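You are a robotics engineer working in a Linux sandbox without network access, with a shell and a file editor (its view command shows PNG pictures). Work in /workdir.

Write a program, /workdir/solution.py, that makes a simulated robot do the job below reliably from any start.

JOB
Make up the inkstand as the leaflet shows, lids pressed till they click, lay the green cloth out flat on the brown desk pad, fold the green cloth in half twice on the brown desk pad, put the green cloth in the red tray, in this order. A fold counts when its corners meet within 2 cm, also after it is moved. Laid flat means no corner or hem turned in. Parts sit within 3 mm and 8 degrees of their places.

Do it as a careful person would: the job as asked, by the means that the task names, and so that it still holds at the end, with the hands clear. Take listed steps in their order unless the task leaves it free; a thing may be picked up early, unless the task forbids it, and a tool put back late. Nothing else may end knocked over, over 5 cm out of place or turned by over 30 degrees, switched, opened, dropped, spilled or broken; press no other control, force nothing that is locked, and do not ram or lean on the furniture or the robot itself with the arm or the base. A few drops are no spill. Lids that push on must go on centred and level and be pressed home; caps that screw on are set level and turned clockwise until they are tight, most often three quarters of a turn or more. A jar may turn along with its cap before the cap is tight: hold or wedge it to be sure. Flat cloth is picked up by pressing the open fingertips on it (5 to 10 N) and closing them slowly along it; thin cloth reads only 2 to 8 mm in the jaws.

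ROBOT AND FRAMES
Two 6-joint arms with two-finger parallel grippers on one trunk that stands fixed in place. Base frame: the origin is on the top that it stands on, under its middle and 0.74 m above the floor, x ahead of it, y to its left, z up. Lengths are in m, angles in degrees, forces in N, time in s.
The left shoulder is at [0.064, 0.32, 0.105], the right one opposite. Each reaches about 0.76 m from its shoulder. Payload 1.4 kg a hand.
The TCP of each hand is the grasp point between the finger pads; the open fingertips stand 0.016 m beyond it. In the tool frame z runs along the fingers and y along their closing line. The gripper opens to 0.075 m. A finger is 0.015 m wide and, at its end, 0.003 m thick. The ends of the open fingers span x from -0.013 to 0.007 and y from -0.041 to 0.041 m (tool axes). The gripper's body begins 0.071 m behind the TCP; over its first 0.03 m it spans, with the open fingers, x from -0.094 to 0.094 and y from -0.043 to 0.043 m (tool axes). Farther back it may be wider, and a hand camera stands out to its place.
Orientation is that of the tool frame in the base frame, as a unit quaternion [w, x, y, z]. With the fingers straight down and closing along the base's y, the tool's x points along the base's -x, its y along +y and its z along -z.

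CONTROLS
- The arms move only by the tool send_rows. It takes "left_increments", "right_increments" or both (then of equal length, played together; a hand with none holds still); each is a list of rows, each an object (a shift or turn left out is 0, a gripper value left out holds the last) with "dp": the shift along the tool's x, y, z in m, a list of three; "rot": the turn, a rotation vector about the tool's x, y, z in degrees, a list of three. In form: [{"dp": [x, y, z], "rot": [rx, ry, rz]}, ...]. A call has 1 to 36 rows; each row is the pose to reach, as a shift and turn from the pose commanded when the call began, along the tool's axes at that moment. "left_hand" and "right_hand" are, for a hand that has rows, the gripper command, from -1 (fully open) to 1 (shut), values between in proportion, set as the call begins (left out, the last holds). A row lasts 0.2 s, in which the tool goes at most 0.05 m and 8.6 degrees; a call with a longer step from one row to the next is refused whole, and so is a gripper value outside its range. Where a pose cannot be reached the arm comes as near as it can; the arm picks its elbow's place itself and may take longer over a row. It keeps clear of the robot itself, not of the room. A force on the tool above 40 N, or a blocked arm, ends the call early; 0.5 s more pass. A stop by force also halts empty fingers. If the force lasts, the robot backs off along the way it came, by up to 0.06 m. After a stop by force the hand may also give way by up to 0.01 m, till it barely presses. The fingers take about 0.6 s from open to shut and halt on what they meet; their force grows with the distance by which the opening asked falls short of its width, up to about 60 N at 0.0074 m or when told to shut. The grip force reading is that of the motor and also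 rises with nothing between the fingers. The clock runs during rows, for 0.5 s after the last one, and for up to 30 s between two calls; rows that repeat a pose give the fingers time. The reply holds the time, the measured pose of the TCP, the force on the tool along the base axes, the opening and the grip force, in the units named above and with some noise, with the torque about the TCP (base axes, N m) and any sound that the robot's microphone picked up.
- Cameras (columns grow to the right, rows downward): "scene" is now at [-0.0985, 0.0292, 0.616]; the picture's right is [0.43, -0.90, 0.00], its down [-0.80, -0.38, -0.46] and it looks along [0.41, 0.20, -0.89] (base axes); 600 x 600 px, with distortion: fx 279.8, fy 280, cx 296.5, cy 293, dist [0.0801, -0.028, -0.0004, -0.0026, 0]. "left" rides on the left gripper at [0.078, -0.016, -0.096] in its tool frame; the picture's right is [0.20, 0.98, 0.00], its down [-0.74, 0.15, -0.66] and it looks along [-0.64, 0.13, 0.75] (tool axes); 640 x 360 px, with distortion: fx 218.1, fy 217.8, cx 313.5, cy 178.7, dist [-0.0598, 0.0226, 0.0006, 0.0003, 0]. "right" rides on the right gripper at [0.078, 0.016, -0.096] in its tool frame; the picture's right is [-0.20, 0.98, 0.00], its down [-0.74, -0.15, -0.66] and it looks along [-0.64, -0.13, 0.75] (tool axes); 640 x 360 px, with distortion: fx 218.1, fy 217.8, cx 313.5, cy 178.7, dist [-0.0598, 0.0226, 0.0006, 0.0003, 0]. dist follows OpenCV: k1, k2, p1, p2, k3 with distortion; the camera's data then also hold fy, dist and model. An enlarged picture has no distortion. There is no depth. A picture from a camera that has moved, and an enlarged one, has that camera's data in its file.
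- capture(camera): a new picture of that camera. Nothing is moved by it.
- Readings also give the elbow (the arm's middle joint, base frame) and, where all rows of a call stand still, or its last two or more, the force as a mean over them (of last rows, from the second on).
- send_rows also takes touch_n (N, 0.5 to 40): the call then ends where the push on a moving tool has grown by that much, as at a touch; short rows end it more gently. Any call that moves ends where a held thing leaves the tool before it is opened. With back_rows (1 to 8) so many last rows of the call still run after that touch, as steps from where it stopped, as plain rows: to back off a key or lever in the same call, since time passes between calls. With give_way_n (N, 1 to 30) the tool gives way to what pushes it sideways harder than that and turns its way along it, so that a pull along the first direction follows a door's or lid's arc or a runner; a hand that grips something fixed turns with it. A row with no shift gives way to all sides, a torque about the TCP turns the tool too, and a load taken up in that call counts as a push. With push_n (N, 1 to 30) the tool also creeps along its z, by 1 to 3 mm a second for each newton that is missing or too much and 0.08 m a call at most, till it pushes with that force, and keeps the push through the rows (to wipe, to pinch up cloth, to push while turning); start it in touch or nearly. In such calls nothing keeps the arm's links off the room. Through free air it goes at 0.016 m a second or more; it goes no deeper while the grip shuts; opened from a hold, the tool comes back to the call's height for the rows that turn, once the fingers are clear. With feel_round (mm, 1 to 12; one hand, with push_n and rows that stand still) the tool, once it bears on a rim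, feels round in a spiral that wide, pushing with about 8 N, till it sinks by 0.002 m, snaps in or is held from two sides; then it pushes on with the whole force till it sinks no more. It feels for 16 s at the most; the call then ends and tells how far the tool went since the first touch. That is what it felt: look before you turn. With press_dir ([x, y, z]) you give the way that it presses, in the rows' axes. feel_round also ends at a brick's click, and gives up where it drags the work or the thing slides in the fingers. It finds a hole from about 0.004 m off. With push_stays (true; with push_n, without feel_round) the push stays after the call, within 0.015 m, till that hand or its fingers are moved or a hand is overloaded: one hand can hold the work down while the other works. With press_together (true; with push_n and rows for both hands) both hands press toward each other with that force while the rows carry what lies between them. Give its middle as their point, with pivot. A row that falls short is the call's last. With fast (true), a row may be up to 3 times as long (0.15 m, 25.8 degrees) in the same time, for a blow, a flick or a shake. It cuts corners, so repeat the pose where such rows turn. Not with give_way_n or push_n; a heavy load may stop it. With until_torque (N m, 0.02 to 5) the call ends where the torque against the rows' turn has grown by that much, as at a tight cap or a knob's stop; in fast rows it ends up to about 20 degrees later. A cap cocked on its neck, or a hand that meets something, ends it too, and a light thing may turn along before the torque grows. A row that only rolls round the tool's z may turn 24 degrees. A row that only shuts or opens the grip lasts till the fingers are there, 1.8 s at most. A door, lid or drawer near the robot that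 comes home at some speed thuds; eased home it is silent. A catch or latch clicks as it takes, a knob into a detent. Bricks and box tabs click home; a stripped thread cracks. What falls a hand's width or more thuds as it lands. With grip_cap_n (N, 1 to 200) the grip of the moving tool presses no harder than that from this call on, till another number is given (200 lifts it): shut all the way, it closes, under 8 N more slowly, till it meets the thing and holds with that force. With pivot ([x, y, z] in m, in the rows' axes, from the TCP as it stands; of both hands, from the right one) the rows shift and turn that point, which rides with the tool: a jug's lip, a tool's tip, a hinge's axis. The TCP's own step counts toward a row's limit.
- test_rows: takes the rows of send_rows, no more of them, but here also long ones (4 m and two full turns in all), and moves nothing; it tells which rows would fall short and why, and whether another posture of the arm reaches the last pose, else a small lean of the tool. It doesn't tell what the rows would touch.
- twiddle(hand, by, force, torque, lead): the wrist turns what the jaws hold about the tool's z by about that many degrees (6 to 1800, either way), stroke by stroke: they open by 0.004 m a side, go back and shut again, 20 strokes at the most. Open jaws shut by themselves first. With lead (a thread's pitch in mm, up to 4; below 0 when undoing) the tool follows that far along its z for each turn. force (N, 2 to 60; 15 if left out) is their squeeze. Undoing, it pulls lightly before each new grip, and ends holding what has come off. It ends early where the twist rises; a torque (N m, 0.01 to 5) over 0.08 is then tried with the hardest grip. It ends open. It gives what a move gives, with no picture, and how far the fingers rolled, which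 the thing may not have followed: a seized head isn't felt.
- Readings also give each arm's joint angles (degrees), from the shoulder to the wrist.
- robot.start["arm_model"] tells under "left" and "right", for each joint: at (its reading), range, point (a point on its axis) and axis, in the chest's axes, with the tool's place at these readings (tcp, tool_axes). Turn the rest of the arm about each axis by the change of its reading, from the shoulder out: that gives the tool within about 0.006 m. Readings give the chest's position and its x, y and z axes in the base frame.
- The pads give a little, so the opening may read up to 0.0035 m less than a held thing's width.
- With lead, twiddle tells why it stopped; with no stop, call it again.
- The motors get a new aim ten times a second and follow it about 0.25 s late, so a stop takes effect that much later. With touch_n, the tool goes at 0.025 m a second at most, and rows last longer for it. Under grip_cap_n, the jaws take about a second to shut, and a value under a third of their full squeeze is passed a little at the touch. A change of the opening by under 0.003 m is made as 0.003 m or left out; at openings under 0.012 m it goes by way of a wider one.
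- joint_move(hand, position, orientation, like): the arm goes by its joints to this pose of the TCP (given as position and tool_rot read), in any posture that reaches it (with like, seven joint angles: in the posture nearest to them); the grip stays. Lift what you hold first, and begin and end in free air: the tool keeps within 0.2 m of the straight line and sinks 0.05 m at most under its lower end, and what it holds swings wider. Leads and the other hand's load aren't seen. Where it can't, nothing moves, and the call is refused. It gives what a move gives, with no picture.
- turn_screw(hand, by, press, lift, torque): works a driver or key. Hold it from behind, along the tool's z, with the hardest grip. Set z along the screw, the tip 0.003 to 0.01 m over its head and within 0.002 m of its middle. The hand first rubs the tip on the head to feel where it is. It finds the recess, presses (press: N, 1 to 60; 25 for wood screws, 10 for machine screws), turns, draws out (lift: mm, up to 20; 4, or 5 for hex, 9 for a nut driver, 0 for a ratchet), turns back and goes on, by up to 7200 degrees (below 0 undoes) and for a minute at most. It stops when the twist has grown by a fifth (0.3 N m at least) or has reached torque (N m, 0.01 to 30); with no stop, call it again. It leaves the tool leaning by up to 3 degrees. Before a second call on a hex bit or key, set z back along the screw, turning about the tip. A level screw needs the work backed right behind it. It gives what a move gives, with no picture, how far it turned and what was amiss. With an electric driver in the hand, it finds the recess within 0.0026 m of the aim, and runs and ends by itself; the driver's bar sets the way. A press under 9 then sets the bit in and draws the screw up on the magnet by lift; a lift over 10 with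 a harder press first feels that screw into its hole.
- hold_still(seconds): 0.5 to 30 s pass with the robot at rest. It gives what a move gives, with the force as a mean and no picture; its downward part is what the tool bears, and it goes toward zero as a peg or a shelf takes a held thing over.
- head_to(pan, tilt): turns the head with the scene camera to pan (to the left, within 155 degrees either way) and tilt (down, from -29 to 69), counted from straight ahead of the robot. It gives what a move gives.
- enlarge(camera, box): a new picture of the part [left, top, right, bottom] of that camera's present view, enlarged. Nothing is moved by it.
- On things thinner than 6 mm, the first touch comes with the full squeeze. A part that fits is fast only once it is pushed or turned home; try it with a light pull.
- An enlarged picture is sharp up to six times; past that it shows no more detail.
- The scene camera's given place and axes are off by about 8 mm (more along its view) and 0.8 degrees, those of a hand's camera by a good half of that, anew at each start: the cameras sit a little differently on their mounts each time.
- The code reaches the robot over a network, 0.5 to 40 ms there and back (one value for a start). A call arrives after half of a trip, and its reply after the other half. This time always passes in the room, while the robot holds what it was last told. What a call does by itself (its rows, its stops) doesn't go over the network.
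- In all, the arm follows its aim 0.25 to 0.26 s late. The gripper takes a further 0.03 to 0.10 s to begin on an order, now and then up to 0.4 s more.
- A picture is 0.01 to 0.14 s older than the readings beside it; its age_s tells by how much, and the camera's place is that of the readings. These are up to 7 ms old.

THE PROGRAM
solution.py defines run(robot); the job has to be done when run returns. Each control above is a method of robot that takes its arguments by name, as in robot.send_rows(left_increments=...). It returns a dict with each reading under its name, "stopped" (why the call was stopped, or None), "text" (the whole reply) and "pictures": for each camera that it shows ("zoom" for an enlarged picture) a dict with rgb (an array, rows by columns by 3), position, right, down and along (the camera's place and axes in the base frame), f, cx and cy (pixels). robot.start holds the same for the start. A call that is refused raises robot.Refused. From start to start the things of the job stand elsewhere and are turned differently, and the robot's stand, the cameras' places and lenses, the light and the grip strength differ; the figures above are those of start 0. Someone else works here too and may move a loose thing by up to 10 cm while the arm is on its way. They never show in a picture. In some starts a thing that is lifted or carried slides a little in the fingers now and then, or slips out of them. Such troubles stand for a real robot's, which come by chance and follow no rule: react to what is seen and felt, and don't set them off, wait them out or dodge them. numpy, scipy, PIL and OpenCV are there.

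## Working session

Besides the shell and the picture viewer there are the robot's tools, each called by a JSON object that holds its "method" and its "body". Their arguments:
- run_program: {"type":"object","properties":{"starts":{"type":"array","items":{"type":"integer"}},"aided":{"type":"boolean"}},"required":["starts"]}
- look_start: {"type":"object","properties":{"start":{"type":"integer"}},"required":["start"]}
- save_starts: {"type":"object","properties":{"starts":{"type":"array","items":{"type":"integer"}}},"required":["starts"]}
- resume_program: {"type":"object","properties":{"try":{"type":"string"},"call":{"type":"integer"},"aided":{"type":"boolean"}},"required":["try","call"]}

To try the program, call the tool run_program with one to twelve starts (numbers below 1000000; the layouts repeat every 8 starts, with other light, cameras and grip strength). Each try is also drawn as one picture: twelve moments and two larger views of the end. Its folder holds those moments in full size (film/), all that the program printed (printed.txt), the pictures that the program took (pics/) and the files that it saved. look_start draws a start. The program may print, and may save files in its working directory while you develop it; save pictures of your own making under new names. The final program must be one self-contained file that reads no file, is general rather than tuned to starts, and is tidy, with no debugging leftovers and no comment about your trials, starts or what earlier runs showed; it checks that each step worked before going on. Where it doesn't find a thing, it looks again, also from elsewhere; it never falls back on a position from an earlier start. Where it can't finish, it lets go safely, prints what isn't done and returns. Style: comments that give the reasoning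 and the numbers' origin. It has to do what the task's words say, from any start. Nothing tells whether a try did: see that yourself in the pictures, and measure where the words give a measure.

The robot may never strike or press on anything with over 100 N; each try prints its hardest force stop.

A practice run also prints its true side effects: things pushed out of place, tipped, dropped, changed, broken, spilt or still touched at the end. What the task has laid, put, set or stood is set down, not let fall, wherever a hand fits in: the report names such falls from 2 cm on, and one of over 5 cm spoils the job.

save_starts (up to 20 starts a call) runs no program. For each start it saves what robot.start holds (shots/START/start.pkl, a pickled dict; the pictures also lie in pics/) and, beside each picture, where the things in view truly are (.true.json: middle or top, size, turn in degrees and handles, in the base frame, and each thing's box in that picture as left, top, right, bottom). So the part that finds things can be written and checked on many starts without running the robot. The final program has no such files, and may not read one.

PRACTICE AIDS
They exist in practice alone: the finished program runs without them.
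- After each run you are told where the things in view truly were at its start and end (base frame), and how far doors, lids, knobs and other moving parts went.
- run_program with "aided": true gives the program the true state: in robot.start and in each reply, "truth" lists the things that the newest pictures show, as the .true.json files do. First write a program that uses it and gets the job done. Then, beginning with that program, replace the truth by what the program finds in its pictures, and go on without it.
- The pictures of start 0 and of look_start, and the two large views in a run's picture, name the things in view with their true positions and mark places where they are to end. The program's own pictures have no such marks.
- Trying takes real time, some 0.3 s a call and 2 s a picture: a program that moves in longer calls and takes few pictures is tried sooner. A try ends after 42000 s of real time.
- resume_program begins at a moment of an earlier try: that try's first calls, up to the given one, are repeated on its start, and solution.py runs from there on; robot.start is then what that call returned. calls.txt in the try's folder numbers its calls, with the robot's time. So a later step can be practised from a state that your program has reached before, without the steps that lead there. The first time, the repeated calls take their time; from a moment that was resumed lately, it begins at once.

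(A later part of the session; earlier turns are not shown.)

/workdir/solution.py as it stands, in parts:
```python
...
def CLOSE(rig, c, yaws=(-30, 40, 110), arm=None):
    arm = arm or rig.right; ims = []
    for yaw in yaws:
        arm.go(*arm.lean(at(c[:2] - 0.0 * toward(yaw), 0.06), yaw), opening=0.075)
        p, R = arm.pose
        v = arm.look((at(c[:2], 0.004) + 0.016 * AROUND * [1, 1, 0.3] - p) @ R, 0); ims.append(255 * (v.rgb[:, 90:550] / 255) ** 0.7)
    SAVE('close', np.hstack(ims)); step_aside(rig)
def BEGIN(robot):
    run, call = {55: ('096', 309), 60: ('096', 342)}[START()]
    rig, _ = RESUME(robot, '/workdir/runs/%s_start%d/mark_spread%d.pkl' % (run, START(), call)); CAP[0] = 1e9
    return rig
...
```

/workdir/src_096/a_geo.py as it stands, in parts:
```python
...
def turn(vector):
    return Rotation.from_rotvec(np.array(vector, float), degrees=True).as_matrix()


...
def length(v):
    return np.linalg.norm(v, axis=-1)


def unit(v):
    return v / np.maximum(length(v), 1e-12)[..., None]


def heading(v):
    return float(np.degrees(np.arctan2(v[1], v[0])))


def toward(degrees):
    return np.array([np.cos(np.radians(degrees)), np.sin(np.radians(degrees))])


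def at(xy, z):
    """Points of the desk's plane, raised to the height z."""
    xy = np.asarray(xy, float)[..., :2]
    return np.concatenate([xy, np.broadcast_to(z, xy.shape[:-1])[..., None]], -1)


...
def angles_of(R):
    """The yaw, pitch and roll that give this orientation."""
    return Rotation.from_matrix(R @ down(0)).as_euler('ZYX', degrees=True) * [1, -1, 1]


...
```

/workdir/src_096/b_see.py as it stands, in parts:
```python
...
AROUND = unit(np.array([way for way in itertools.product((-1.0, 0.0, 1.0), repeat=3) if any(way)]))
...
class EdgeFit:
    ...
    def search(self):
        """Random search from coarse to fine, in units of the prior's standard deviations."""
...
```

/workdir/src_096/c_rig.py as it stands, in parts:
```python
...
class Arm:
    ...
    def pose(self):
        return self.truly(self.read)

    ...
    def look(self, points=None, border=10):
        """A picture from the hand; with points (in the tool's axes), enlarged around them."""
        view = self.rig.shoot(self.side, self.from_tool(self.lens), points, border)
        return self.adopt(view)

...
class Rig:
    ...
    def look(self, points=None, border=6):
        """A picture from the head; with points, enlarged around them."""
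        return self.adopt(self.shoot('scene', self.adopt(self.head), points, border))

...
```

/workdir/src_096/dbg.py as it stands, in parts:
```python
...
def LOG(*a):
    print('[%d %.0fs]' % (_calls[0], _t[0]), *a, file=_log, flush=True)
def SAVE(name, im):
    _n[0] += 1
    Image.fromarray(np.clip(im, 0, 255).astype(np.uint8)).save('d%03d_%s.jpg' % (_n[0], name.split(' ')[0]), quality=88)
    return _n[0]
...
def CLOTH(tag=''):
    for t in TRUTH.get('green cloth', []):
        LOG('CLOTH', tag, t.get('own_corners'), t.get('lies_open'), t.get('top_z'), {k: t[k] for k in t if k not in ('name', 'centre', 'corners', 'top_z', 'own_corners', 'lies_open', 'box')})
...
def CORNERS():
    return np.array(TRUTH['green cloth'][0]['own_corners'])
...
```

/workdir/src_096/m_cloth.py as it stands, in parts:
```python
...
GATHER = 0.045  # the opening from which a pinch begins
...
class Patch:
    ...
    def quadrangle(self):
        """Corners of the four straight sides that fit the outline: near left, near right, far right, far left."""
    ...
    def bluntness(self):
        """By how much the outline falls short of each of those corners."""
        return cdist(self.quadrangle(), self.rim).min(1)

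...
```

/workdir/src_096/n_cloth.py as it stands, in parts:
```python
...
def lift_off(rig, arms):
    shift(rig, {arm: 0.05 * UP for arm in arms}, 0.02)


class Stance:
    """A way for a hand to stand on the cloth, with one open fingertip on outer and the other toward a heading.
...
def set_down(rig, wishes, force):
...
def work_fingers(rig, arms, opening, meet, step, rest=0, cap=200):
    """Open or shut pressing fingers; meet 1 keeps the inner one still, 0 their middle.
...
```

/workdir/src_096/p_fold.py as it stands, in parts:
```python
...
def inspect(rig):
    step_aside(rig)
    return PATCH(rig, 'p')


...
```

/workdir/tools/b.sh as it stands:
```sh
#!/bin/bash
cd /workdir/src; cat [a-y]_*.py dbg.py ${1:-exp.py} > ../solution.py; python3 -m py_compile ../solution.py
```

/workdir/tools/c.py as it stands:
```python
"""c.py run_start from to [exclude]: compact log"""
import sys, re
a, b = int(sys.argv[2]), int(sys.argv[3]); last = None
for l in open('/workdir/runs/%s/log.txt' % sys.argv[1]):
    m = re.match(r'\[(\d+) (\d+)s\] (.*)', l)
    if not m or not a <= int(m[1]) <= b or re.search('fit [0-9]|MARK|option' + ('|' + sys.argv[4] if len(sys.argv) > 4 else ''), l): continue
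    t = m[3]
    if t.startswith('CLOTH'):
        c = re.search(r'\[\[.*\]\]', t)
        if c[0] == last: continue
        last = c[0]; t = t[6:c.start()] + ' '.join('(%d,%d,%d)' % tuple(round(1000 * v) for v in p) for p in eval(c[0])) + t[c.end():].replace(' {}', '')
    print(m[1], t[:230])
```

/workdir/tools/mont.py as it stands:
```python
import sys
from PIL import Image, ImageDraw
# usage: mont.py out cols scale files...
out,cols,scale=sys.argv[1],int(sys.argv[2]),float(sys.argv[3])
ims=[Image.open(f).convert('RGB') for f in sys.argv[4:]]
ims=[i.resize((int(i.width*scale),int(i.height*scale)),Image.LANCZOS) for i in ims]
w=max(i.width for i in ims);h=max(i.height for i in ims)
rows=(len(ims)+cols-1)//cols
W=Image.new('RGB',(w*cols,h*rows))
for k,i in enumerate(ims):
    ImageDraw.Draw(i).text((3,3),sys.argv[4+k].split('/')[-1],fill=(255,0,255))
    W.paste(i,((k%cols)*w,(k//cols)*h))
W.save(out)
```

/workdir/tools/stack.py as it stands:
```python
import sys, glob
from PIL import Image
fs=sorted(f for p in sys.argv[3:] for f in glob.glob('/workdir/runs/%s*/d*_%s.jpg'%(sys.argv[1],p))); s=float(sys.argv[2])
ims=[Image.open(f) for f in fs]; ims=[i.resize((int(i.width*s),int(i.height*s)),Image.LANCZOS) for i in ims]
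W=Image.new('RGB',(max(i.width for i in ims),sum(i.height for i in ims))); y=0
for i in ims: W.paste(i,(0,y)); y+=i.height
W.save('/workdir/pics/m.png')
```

View /workdir/runs/097_start55/d002_close.jpg

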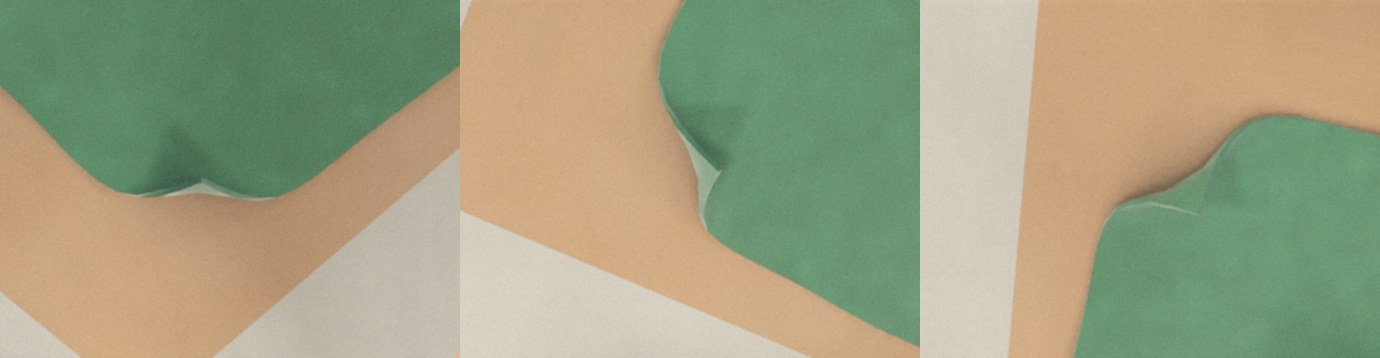

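View /workdir/runs/097_start55/d001_p.jpg

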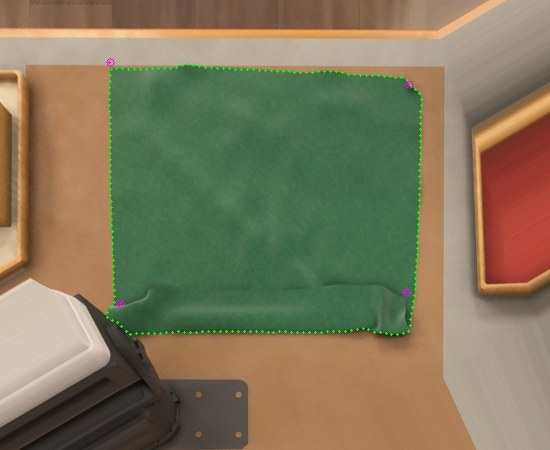

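```bash
cd /workdir && cat src/exp_kink0.txt > src/exp_kink.txt && cat >> src/exp_kink.txt <<'EOF'
def stroke(arm, corner, inward, lift, force, start=0.03):
    stance = min((Stance(arm, corner - (GATHER - start) * toward(inward), inward, pitch, 1, 0) for pitch in range(-32, 50, 8)), key=lambda each: each.cost)
    R = turn(lift * at(toward(inward + 90), 0)) @ stance.shut.pose[1]
    arm.yaw, *arm.tilt = *angles_of(R), 0
    arm.inner, arm.opening = stance.inner, 0.004
    set_down(arm.rig, {arm: (at(stance.ridge, 0.04), R)}, force)
    LOG('stroke', arm.yaw, arm.tilt, 'outer finger up', -arm.inner * arm.pose[1][2, 1], arm.tips - at(stance.ridge, 0))
    ims = []
    for opening in (0.014, 0.024, 0.034, 0.044):
        work_fingers(arm.rig, [arm], opening, 1, 0.012); CLOTH()
        p, R = arm.pose
        v = arm.look((at(corner + 0.012 * toward(inward), 0.004) + 0.022 * AROUND * [1, 1, 0.3] - p) @ R, 0); ims.append(255 * (v.rgb[:, 140:500] / 255) ** 0.7)
    SAVE('strip', np.hstack(ims))
    lift_off(arm.rig, [arm])
def main(robot):
    rig = BEGIN(robot); right, left = rig.arms
    for lift, force in ((3, 5), (0.5, 5)):
        patch = inspect(rig); q = patch.quadrangle(); LOG(patch.bluntness())
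        stroke(right, q[2], heading(unit(q[1] - q[2]) + unit(q[3] - q[2])), lift, force)
        LOG(inspect(rig).bluntness()); CLOSE(rig, CORNERS()[3])
        if length(CORNERS()[3] - CORNERS()[2]) > 0.307: break
EOF
tools/b.sh exp_kink.txt
```

```text
(no output)
```

{"method": "resume_program", "body": {"try": "096_start55", "call": 309, "aided": true}}

```text
start 55: the program ran to its end; ended at 597 s after 51 calls; force stops 0; side effects: none; picture: runs/100_start55/film.png
truly, at the start (base frame, m): inkstand base middle [0.102, 0.561, 0.015], turned 79.0 degrees; inkwell middle [0.264, 0.61, 0.027], turned 95.0 degrees; pen socket middle [0.358, 0.501, 0.022], turned 90.0 degrees; desk pen middle [0.336, 0.45, 0.066], turned 90.0 degrees; inkwell middle [0.336, 0.61, 0.027], turned 86.0 degrees; pen socket middle [0.242, 0.501, 0.022], turned 90.0 degrees; desk pen middle [0.264, 0.45, 0.066], turned 90.0 degrees; sand shaker middle [0.3, 0.501, 0.028], turned 90.0 degrees; inkwell lid middle [0.336, 0.55, 0.015], turned 90.0 degrees; inkwell lid middle [0.264, 0.55, 0.015], turned 90.0 degrees; green cloth middle [0.185, 0.217, 0.025], its own corners [[0.276, 0.157, 0.006], [0.256, 0.236, 0.001], [0.128, 0.3, 0.001], [0.152, 0.144, 0.001]], 18% lying open; brown desk pad top [0.2, 0.215, 0.0], turned 90.0 degrees; red tray inside top [0.303, -0.144, 0.005], turned 93.0 degrees; red tray middle [0.303, -0.144, 0.011], turned 93.0 degrees; inkstand parts tray middle [0.3, 0.535, 0.019], turned 90.0 degrees; inkstand leaflet middle [-0.151, 0.446, 0.133], turned 94.0 degrees
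truly, at the end (base frame, m): inkstand base middle [0.102, 0.561, 0.015], turned 79.0 degrees; inkwell middle [0.094, 0.514, 0.034], turned 79.0 degrees; pen socket middle [0.121, 0.658, 0.029], turned 87.0 degrees; desk pen middle [0.081, 0.464, 0.079], turned 152.0 degrees; inkwell middle [0.112, 0.608, 0.034], turned 79.0 degrees; pen socket middle [0.084, 0.465, 0.029], turned 125.0 degrees; desk pen middle [0.119, 0.657, 0.079], turned 133.0 degrees; sand shaker middle [0.103, 0.561, 0.035], turned 91.0 degrees; inkwell lid middle [0.112, 0.608, 0.056], turned 148.0 degrees; inkwell lid middle [0.094, 0.514, 0.056], turned 161.0 degrees; green cloth middle [0.265, 0.174, 0.002], its own corners [[0.191, 0.038, 0.002], [0.173, 0.321, 0.002], [0.414, 0.332, 0.001], [0.408, 0.018, 0.009]], 83% lying open; brown desk pad top [0.2, 0.215, 0.0], turned 90.0 degrees; red tray inside top [0.303, -0.144, 0.005], turned 93.0 degrees; red tray middle [0.303, -0.144, 0.011], turned 93.0 degrees; inkstand parts tray middle [0.3, 0.535, 0.019], turned 90.0 degrees
```

```bash
cd /workdir && cut -c1-220 runs/100_start55/log.txt; python3 tools/stack.py 100 1 strip close
```

```text
[312 533s] CLOTH 1 p area 0.84 [[0.177, 0.044, 0.002], [0.166, 0.329, 0.002], [0.407, 0.34, 0.001], [0.385, 0.041, 0.008]] 0.82 0.018 {}
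[312 533s] [0.009  0.0055 0.0136 0.0063]
[316 542s] stroke 43.18217865086091 [7.988964619499242, -3.0294280666587605, 0] outer finger up 0.05957380960813238 [0.0017 0.001  0.0005]
[317 543s] CLOTH  [[0.18, 0.044, 0.002], [0.166, 0.329, 0.002], [0.407, 0.34, 0.001], [0.388, 0.038, 0.009]] 0.82 0.019 {}
[319 544s] CLOTH  [[0.18, 0.044, 0.002], [0.166, 0.329, 0.002], [0.407, 0.34, 0.001], [0.392, 0.033, 0.002]] 0.81 0.019 {}
[321 544s] CLOTH  [[0.181, 0.044, 0.002], [0.166, 0.329, 0.002], [0.407, 0.34, 0.001], [0.388, 0.038, 0.009]] 0.81 0.019 {}
[323 546s] CLOTH  [[0.181, 0.044, 0.002], [0.166, 0.329, 0.002], [0.407, 0.34, 0.001], [0.389, 0.037, 0.009]] 0.81 0.019 {}
[328 551s] CLOTH 3 p area 0.84 [[0.18, 0.044, 0.002], [0.166, 0.329, 0.002], [0.407, 0.34, 0.001], [0.393, 0.034, 0.009]] 0.82 0.019 {}
[328 551s] [0.0093 0.0061 0.0069 0.0062]
[337 565s] CLOTH 5 p area 0.84 [[0.18, 0.044, 0.002], [0.166, 0.329, 0.002], [0.407, 0.34, 0.001], [0.393, 0.034, 0.009]] 0.82 0.019 {}
[337 565s] [0.0091 0.006  0.0069 0.0063]
[341 573s] stroke 43.037717214896325 [7.999693389523721, -0.5049135331029956, 0] outer finger up 0.007272242600173731 [0.0002 0.0009 0.0004]
[342 574s] CLOTH  [[0.181, 0.044, 0.002], [0.166, 0.329, 0.002], [0.407, 0.34, 0.001], [0.392, 0.035, 0.008]] 0.82 0.019 {}
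[344 576s] CLOTH  [[0.181, 0.044, 0.002], [0.166, 0.329, 0.002], [0.407, 0.34, 0.001], [0.397, 0.029, 0.0]] 0.82 0.019 {}
[346 577s] CLOTH  [[0.183, 0.042, 0.002], [0.168, 0.328, 0.002], [0.408, 0.339, 0.001], [0.404, 0.022, 0.0]] 0.82 0.019 {}
[348 578s] CLOTH  [[0.191, 0.037, 0.002], [0.173, 0.321, 0.002], [0.414, 0.333, 0.001], [0.412, 0.014, 0.0]] 0.83 0.021 {}
[353 583s] CLOTH 7 p area 0.85 [[0.191, 0.038, 0.002], [0.173, 0.321, 0.002], [0.414, 0.332, 0.001], [0.408, 0.018, 0.009]] 0.83 0.021 {}
[353 583s] [0.0018 0.0062 0.0038 0.0039]
```

View /workdir/pics/m.png

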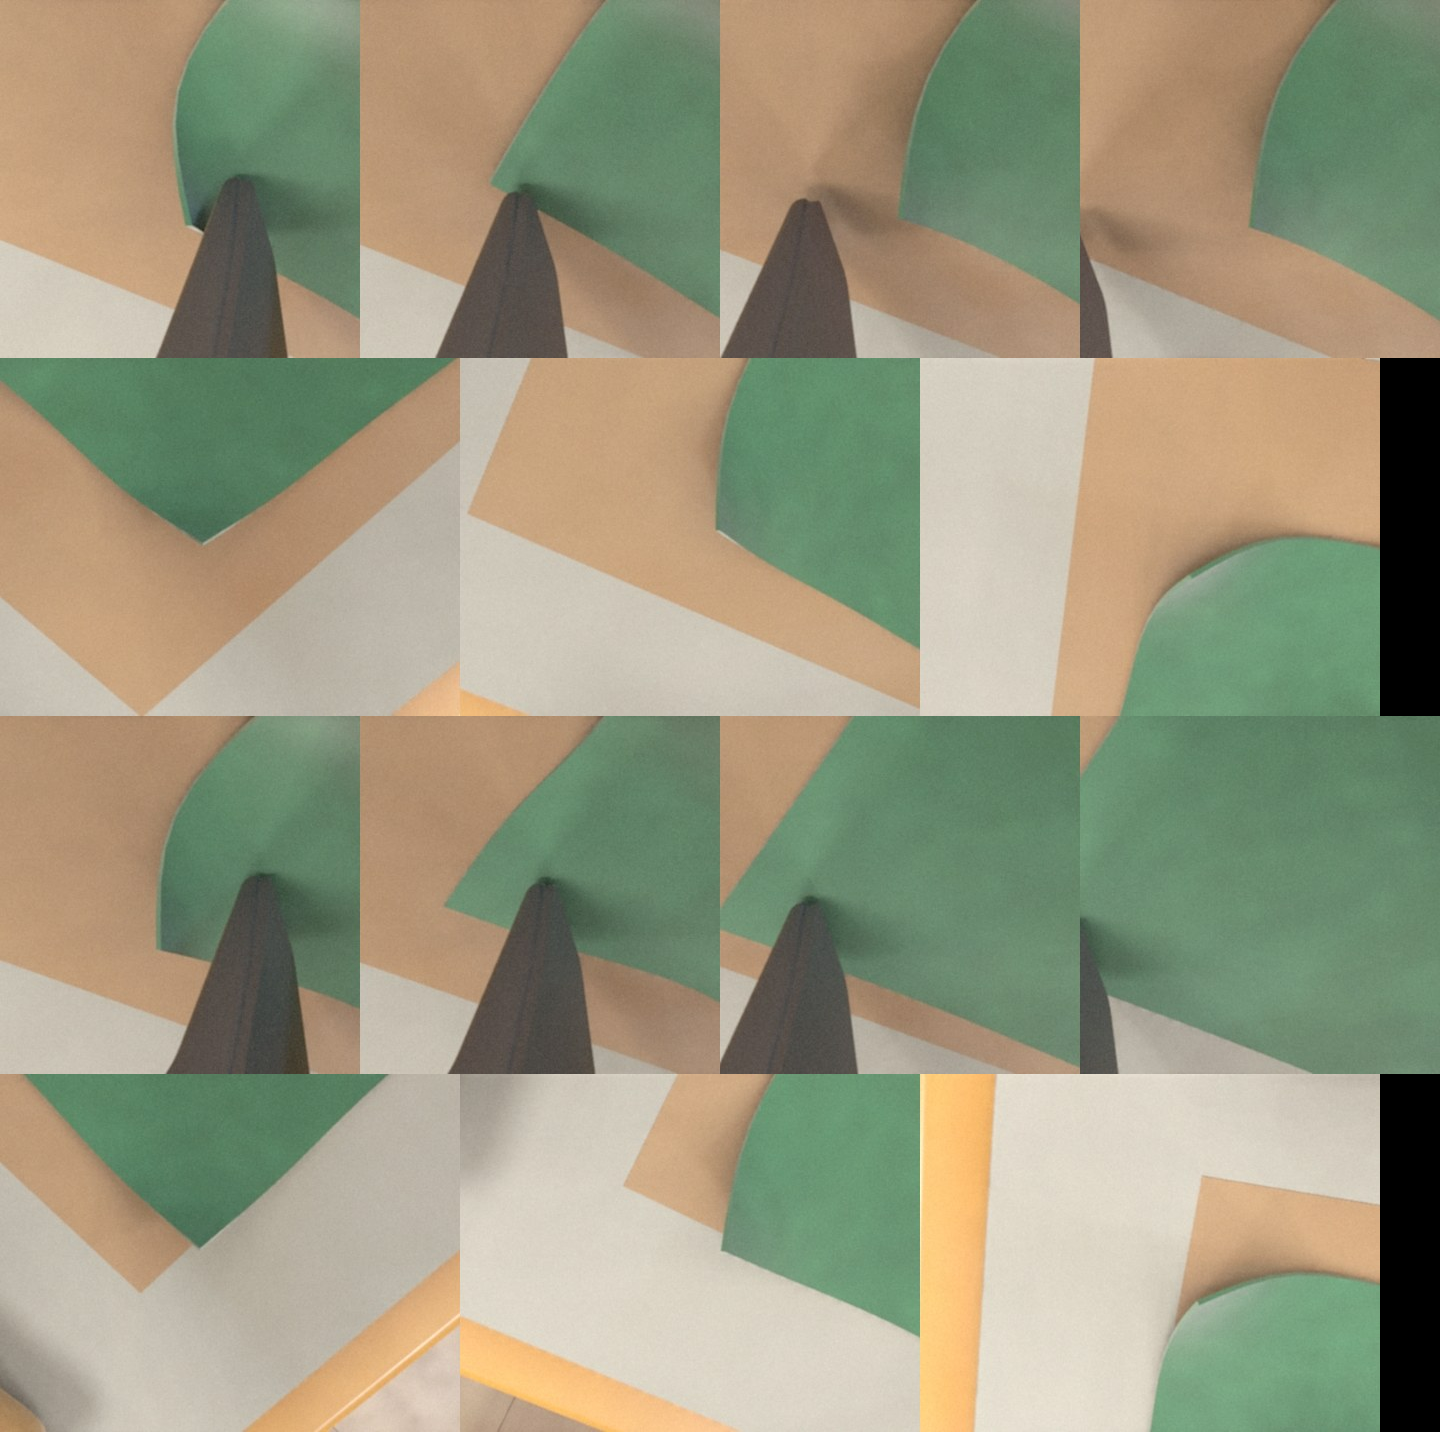

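```bash
cd /workdir && python3 - <<'EOF'
import re,glob,ast,numpy as np
for d in sorted(glob.glob('runs/096_*')+glob.glob('runs/088_*')+glob.glob('runs/078_*')):
    Z=[]
    for l in open(d+'/log.txt'):
        m=re.search(r'CLOTH \d+ p area ([\d.]+) (\[\[.*\]\]) ([\d.]+) ([\d.]+)',l)
        if m and float(m[3])>0.9:
            c=np.array(ast.literal_eval(m[2])); Z.append(''.join('%x'%min(15,max(0,int(round(z*1000)))) for z in c[:,2])+':'+m[3][1:])
    print(d[5:],' '.join(Z[:18]))
EOF
```

```text
078_start24 1172:.98 1172:.98 1032:.98 2231:.99 2231:.99 0230:.99 0111:.95 4114:.95 4114:.95 0013:.97 4514:.99 4514:.99 0214:.99
078_start25 1062:.94 1133:.94 1133:.94 1013:.94 1143:.94 1143:.94 1013:.94 5123:.94 5123:.94 1003:.94 1133:.94 1133:.94 1003:.94 1133:.94 1133:.94 1013:.94 1134:.94 1134:.94
078_start26 2054:.95 2141:.96 2141:.96 0041:.97 0041:.95 1b15:.98 1b15:.98 1b00:.98 1b14:.0 1b14:.0 1b00:.98 1b14:.99 1b14:.99 1b04:.0 1b15:.99 1b15:.99 1b00:.99 1b15:.99
078_start27 1151:.93 0051:.93 3151:.98 3151:.98 0051:.99
078_start28 111f:.94 100f:.96 1111:.98 1111:.98 1001:.0 1141:.0 1141:.0 0140:.0
078_start29 2117:.99 2117:.99 2102:.99
078_start30 4111:.98 4111:.98 3110:.99 1151:.98 1151:.98 1110:.99
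078_start31 4113:.99 4113:.99 4100:.0
078_start32 111e:.99 111e:.99 001e:.0 001c:.99 111e:.99 111e:.99 001c:.99 1111:.99 1111:.99 1100:.99 1100:.98 4152:.98 4152:.98 1150:.98
078_start33 111f:.95 111f:.95 002f:.98 111f:.97 001f:.96 111f:.94 111f:.94 001f:.97 111f:.95 111f:.95 001f:.97 111f:.95 001f:.95 001f:.97 001f:.95 111f:.96 001f:.97 111f:.91
088_start36 
088_start37 1111:.0 1111:.95 1111:.95 1100:.99 1111:.0 1111:.0 1100:.99 2771:.98 2771:.98 3550:.97
088_start38 1130:.94 1131:.96 1131:.96 1100:.95 1100:.95 1491:.99 1491:.99 1450:.98 1450:.98 1f19:.99 1f19:.99 0d19:.0 1919:.0 3911:.97 3911:.97 2501:.99 2c01:.99 3f11:.97
088_start39 0111:.97 2111:.96 2111:.96 0110:.98 1111:.98 1111:.98 0110:.98
088_start40 1193:.92 1113:.93
088_start41 1114:.0 1114:.0 1100:.99
088_start42 1163:.98 1163:.98 1100:.98 1153:.99 1132:.95 1153:.97 1153:.97 1043:.98
088_start43 1631:.98 1631:.98 1700:.0
088_start44 1311:.98 1311:.98 1001:.98 1001:.97
088_start45 1111:.95 1111:.95 0f10:.96 0f10:.96 1f11:.97 1f21:.97 1f21:.97 0f10:.96 0f10:.97 1f11:.97 1f11:.97 0f10:.95 0f10:.95 1f11:.97 712c:.91 712c:.91 615c:.98 615c:.98
088_start46 
088_start47 8005:.94 7117:.99 7117:.99 5005:.99 1112:.95 1112:.95 7100:.0 1112:.97 1112:.96 1112:.96 7100:.98 1112:.96 1112:.96 6101:.99 1111:.97
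096_start38 8111:.0 8111:.0 7001:.0 11b1:.0 11b1:.0 0190:.0
096_start47 1111:.99 1111:.99 1100:.99 1411:.0 1411:.0 1400:.0
096_start48 51e1:.98 51e1:.98 31e0:.99 61d1:.99 1a11:.99 1141:.98 1141:.98 0130:.99 131b:.99 131b:.99 110a:.99
096_start51 6112:.98 1221:.99 1221:.99 1200:.0 1213:.98 1213:.98 0210:.98
096_start54 3114:.99 3114:.99 4100:.0 1141:.0 1141:.0 0140:.98 0140:.97
096_start55 1311:.98 1311:.98 0011:.0 1311:.99 1611:.99 1611:.99 0011:.0 1711:.99 1611:.99 1611:.99 0111:.98 1611:.99 1511:.96 1511:.96 0011:.97 1611:.99 1611:.99 0011:.98
096_start56 4341:.99 4341:.99 1250:.99 1734:.98 1734:.98 0632:.0
096_start57 0691:.94 0311:.96 1111:.99 1111:.99 0011:.0 0011:.98 1473:.99 1473:.99 1430:.0
096_start58 1111:.99 1111:.99 0011:.0 e111:.94 d100:.94 b511:.99 b511:.99 a500:.97
096_start59 2141:.99 2141:.99 2001:.99 2001:.98 1d31:.98 1d31:.98 0531:.97 0531:.97
096_start60 1111:.98 1111:.98 1001:.98 1001:.97 1111:.98 3f5f:.99 3f5f:.99 1f4f:.0 4f3f:.99 5111:.99 5111:.99 4100:.99 4101:.99 5111:.98 5111:.98 5111:.98
096_start61 1c11:.99 1c11:.99 0a10:.0 3312:.95 4712:.96 4712:.96 1412:.97 5113:.98 5113:.98 0013:.98 1121:.99 1121:.99 1100:.0 1100:.0
```

```bash
cd /workdir && cat tools/ed.py; cat tools/rounds.py | head -30; python3 tools/rounds.py 8 0.35 096_start48
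```

```text
def sub(f,a,b,new):
    f='/workdir/src/'+f; s=open(f).read(); i=s.index(a); j=s.index(b,i+1) if b else len(s); open(f,'w').write(s[:i]+new+s[j:])
def rep(f,a,b):
    f='/workdir/src/'+f; s=open(f).read(); assert s.count(a)==1,(s.count(a),a); open(f,'w').write(s.replace(a,b))
"""rounds.py cols scale run_start[:from:to] ...: the picture at the beginning of each spreading round, with what was done"""
import sys, re, glob
from PIL import Image, ImageDraw
cols, sc, ims = int(sys.argv[1]), float(sys.argv[2]), []
for a in sys.argv[3:]:
    run, lo, hi = (a.split(':') + ['0', '999'])[:3]; L = open('/workdir/runs/%s/log.txt' % run).read().split('\n'); out = []
    idx = [i for i, l in enumerate(L) if 'MARK spread' in l]
    for n, (i, j) in enumerate(zip(idx, idx[1:] + [len(L)])):
        k = int(re.search(r'CLOTH (\d+) p', L[i - 1])[1]); t = '\n'.join(L[i:j])
        what = 'FLAT' if 'MARK flat' in t else 'pull' if 'option' in t else 'hang' if ' ends ' in t else 'slide'
        q = re.search(r'CLOTH (\d+) q', t); f = glob.glob('/workdir/runs/%s/d%03d_*' % (run, int(q[1]) if q and what == 'pull' else k))[0]
        im = Image.open(f).crop((50, 0, 510, 430)); im = im.resize((int(im.width * sc), int(im.height * sc)), Image.LANCZOS)
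        ImageDraw.Draw(im).text((2, im.height - 12), '%s #%d c%s %s%s' % (run.split('start')[1], n, L[i][1:].split()[0], what, ' !' if 'TROUBLE' in t else ''), fill=(255, 255, 255)); out.append(im)
    ims += out[int(lo):int(hi)]
w, h = ims[0].size; W = Image.new('RGB', (w * cols, h * -(-len(ims) // cols)))
for k, i in enumerate(ims): W.paste(i, (k % cols * w, k // cols * h))
W.save('/workdir/pics/m.png'); print(W.size)
(1288, 450)
```

View /workdir/pics/m.png

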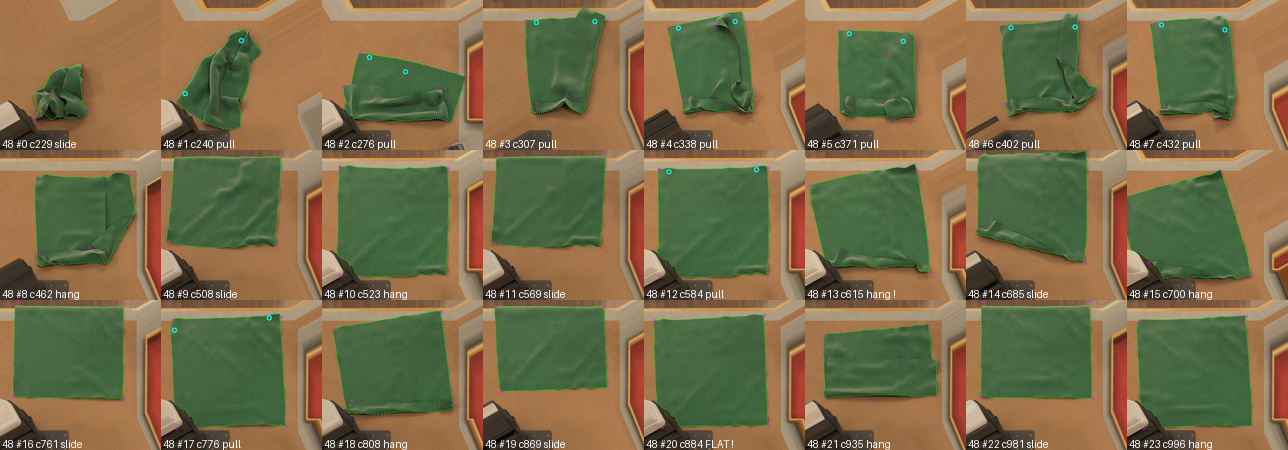

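```bash
cd /workdir && grep -E "^\[(761|776|981|996) " runs/096_start48/log.txt | cut -c1-170 | grep -v option; for s in 38 47 48 51 54 56 57 58 59 61; do echo == $s; grep -E "SPREAD|layers|oblong|TROUBLE|half None" runs/096_start$s/log.txt | grep -B3 -E "TROUBLE.*(second|tray|first|lower)" | cut -c1-150 | grep -v '^--'; done
```

```text
[761 1408s] CLOTH 63 p area 0.85 [[0.183, 0.046, 0.006], [0.459, 0.043, -0.046], [0.465, 0.349, -0.052], [0.191, 0.359, 0.001]] 0.85 0.008 {}
[761 1408s] MARK spread761
[761 1408s] corner 0.004 width 0.305
[761 1408s] oblong off [  6. -50.  -0. -50.] blunt [4. 3. 2. 2.] ragged 4 skew 0.2 [0.3191 0.2033]
[776 1437s] CLOTH 64 p area 1.00 [[0.108, 0.042, 0.001], [0.421, 0.056, 0.01], [0.412, 0.365, 0.001], [0.1, 0.354, 0.001]] 0.99 0.01 {}
[776 1437s] MARK spread776
[776 1437s] corner 0.004 width 0.306
[776 1437s] oblong off [  9.   5.   3. -10.] blunt [47.  4.  1.  4.] ragged 4 skew -1.8 [0.2657 0.2081]
[776 1437s] CLOTH 65 q area 1.00 [[0.108, 0.042, 0.001], [0.421, 0.056, 0.01], [0.412, 0.365, 0.001], [0.1, 0.354, 0.001]] 0.99 0.01 {}
[776 1437s] stance right [0.418  0.0903] cost 0.64 yaw 8 pitch 24
[981 1807s] CLOTH 84 p area 0.85 [[0.186, 0.037, 0.001], [0.465, 0.043, -0.049], [0.464, 0.349, -0.05], [0.189, 0.353, 0.006]] 0.87 0.006 {}
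[981 1807s] MARK spread981
[981 1807s] corner 0.004 width 0.306
[981 1807s] oblong off [  7. -50.  -0. -51.] blunt [4. 2. 1. 1.] ragged 3 skew -0.3 [0.3198 0.1993]
[996 1836s] CLOTH 85 p area 1.00 [[0.106, 0.039, 0.001], [0.423, 0.057, 0.003], [0.409, 0.366, 0.001], [0.1, 0.351, 0.011]] 0.99 0.011 {}
[996 1836s] MARK spread996
[996 1836s] corner 0.004 width 0.307
[996 1836s] oblong off [ 10.   7.   3. -14.] blunt [46.  4.  1.  4.] ragged 4 skew -2.3 [0.2636 0.2079]
== 38
[454 819s] oblong off [  3. -65.   2. -61.] blunt [3. 6. 3. 3.] ragged 5 skew -0.8 [0.3186 0.1922]
[469 849s] oblong off [ 7.  1.  3. 13.] blunt [53.  6.  4.  1.] ragged 5 skew 0.8 [0.2564 0.1961]
[521 926s] oblong off [ 5. -6. 16. -2.] blunt [16.  3.  8.  4.] ragged 14 skew -0.9 [0.3147 0.1994]
[521 926s] TROUBLE the corners of the first fold do not meet ['fold_once']
== 47
[502 854s] SPREAD fold2 19 [[-6, 1, -2], [4, 5, 3], [-5, 6, -1], [7, -10, -2]] [0.246 0.053 0.003] 0.024
[502 854s] layers [500, 254, 74, 1]
[502 854s] oblong off [12. 16.  5.  4.] blunt [11. 11.  6.  4.] ragged 9 skew -0.8 [0.3219 0.1284]
[502 854s] TROUBLE the corners of the second fold do not meet ['fold_again']
== 48
[869 1613s] oblong off [ -2. -80.   3. -68.] blunt [6. 1. 2. 4.] ragged 4 skew -1.7 [0.331  0.2048]
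[884 1643s] oblong off [ 7.  6.  5. -7.] blunt [53.  2.  2.  1.] ragged 5 skew 0.3 [0.263  0.2093]
[923 1703s] half None
[923 1703s] TROUBLE the lower half does not lie smooth ['fold_once']
== 51
[663 1163s] SPREAD fold2 12 [[4, 3, 2], [-2, -4, -2], [-6, -2, -2], [5, 3, 2]] [0.238 0.04  0.002] 0.023
[663 1163s] layers [359, 175, 50, 24]
[663 1163s] oblong off [2. 4. 4. 3.] blunt [4. 1. 2. 3.] ragged 4 skew -0.0 [0.3093 0.1295]
[663 1163s] TROUBLE the corners of the second fold do not meet ['fold_again']
== 54
[889 1572s] SPREAD fold2 26 [[-8, -5, 0], [-1, -5, 4], [-5, -1, -2], [13, 10, -2]] [0.251 0.08  0.004] 0.024
[889 1572s] layers [742, 554, 446, 338]
[889 1572s] oblong off [2. 7. 5. 6.] blunt [5. 2. 3. 2.] ragged 4 skew -2.4 [0.3218 0.1612]
[889 1572s] TROUBLE the corners of the second fold do not meet ['fold_again']
== 56
[718 1336s] SPREAD fold2 17 [[2, -8, -1], [-4, 2, -2], [5, 8, 4], [-3, -1, 0]] [0.239 0.054 0.003] 0.024
[718 1336s] layers [632, 332, 116, 25]
[718 1336s] oblong off [10.  5.  7.  3.] blunt [9. 7. 4. 4.] ragged 7 skew -0.8 [0.3119 0.1317]
[718 1336s] TROUBLE the corners of the second fold do not meet ['fold_again']
== 57
== 58
[509 871s] oblong off [2. 7. 4. 2.] blunt [2. 5. 1. 2.] ragged 3 skew -1.9 [0.3203 0.1395]
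[566 977s] SPREAD end 10 [[-6, -3, -1], [1, 0, -1], [3, 2, 2], [3, 2, -1]] [ 0.336 -0.23   0.007] 0.027
[566 977s] oblong off [  2. -27.   4.   0.] blunt [6. 1. 4. 4.] ragged 6 skew 3.9 [ 0.2892 -0.1267]
[566 977s] TROUBLE the cloth does not lie folded in the tray ['stow', 'stow']
== 59
[963 1776s] oblong off [  2. -67.   1. -51.] blunt [5. 6. 2. 1.] ragged 6 skew -0.6 [0.3304 0.1948]
[978 1806s] oblong off [ 5.  6.  6. -1.] blunt [52.  7.  5.  3.] ragged 7 skew 0.9 [0.2696 0.2062]
[1032 1892s] half None
[1032 1892s] TROUBLE the lower half does not lie smooth ['fold_once']
== 61
[825 1475s] oblong off [  0. -66.  -1. -55.] blunt [5. 1. 1. 2.] ragged 5 skew -2.5 [0.3211 0.1904]
[840 1504s] oblong off [  4.   5.   4. -10.] blunt [50.  2.  1.  1.] ragged 2 skew -1.9 [0.2592 0.2078]
[879 1564s] half None
[879 1564s] TROUBLE the lower half does not lie smooth ['fold_once']
```

```bash
cd /workdir && fs=""; for a in 48:923 59:1032 61:879 58:566; do s=${a%:*}; c=${a#*:}; l=$(grep -E "^\[$c .*CLOTH [0-9]+ " runs/096_start$s/log.txt | head -1); echo "$l" | cut -c1-200; k=$(echo "$l" | sed -E 's/.*CLOTH ([0-9]+) .*/\1/'); fs="$fs $(ls runs/096_start$s/d$(printf %03d $k)_*)"; done; python3 tools/mont.py pics/m.png 2 1 $fs; grep -E "^\[(10[5-9]|11[0-9]) " runs/096_start54/log.txt | cut -c1-260; python3 tools/c.py 096_start54 106 114
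```

```text
[923 1703s] CLOTH 78 half area 0.62 [[0.294, 0.051, 0.077], [0.382, 0.045, 0.006], [0.384, 0.343, 0.002], [0.287, 0.352, 0.082]] 0.59 0.082 {}
[1032 1892s] CLOTH 88 half area 0.56 [[0.297, 0.047, 0.074], [0.278, 0.332, 0.06], [0.378, 0.34, 0.001], [0.375, 0.035, 0.008]] 0.54 0.074 {}
[879 1564s] CLOTH 79 half area 0.59 [[0.288, 0.351, 0.084], [0.287, 0.05, 0.076], [0.375, 0.034, 0.001], [0.378, 0.337, 0.001]] 0.59 0.084 {}
[566 977s] CLOTH 55 end area 0.23 [[0.33, -0.233, 0.006], [0.336, -0.23, 0.006], [0.338, -0.228, 0.009], [0.338, -0.228, 0.006]] 0.25 0.027 {}
[105 155s]   push [ -0.3   0.2 -10.5]
[108 158s] placed blue inkwell share 0.94 z 0.0115 [ 1. -0.] off [0. 1. 1.] tilt 0
[108 158s] plan gold lid [ 1.44  0.    9.52 77.58]
[110 163s]    sight gold lid [ 0.4443  0.4679 -0.    ] sure 0.43 share 0.42 False err [ 93.3 -93.1  -0.4] tilt 0
[111 165s]    >> send_rows ['stopped in row 6 (left hand): the force on the tool passed its limit at 62 N (the readings are from after the stop); the commanded pose is now the measured one']
[112 165s] MARK ink112
[112 165s] TROUBLE stopped in row 6 (left hand): the force on the tool passed its limit at 62 N (the readings are from after the stop); the commanded pose is now the measured one ['pick', 'grasp', 'move', 'follow', 'play'] 0.0435 [0.2791 0.5635 0.0453] [([0.35
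[114 169s] plan gold lid [ 1.48  0.   49.89 77.58]
[118 177s] picked gold lid 0.0267 err [ 5.4  1.4 -0.6] tilt 1
108 placed blue inkwell share 0.94 z 0.0115 [ 1. -0.] off [0. 1. 1.] tilt 0
108 plan gold lid [ 1.44  0.    9.52 77.58]
110    sight gold lid [ 0.4443  0.4679 -0.    ] sure 0.43 share 0.42 False err [ 93.3 -93.1  -0.4] tilt 0
111    >> send_rows ['stopped in row 6 (left hand): the force on the tool passed its limit at 62 N (the readings are from after the stop); the commanded pose is now the measured one']
112 TROUBLE stopped in row 6 (left hand): the force on the tool passed its limit at 62 N (the readings are from after the stop); the commanded pose is now the measured one ['pick', 'grasp', 'move', 'follow', 'play'] 0.0435 [0.2791 0.5
114 plan gold lid [ 1.48  0.   49.89 77.58]
```

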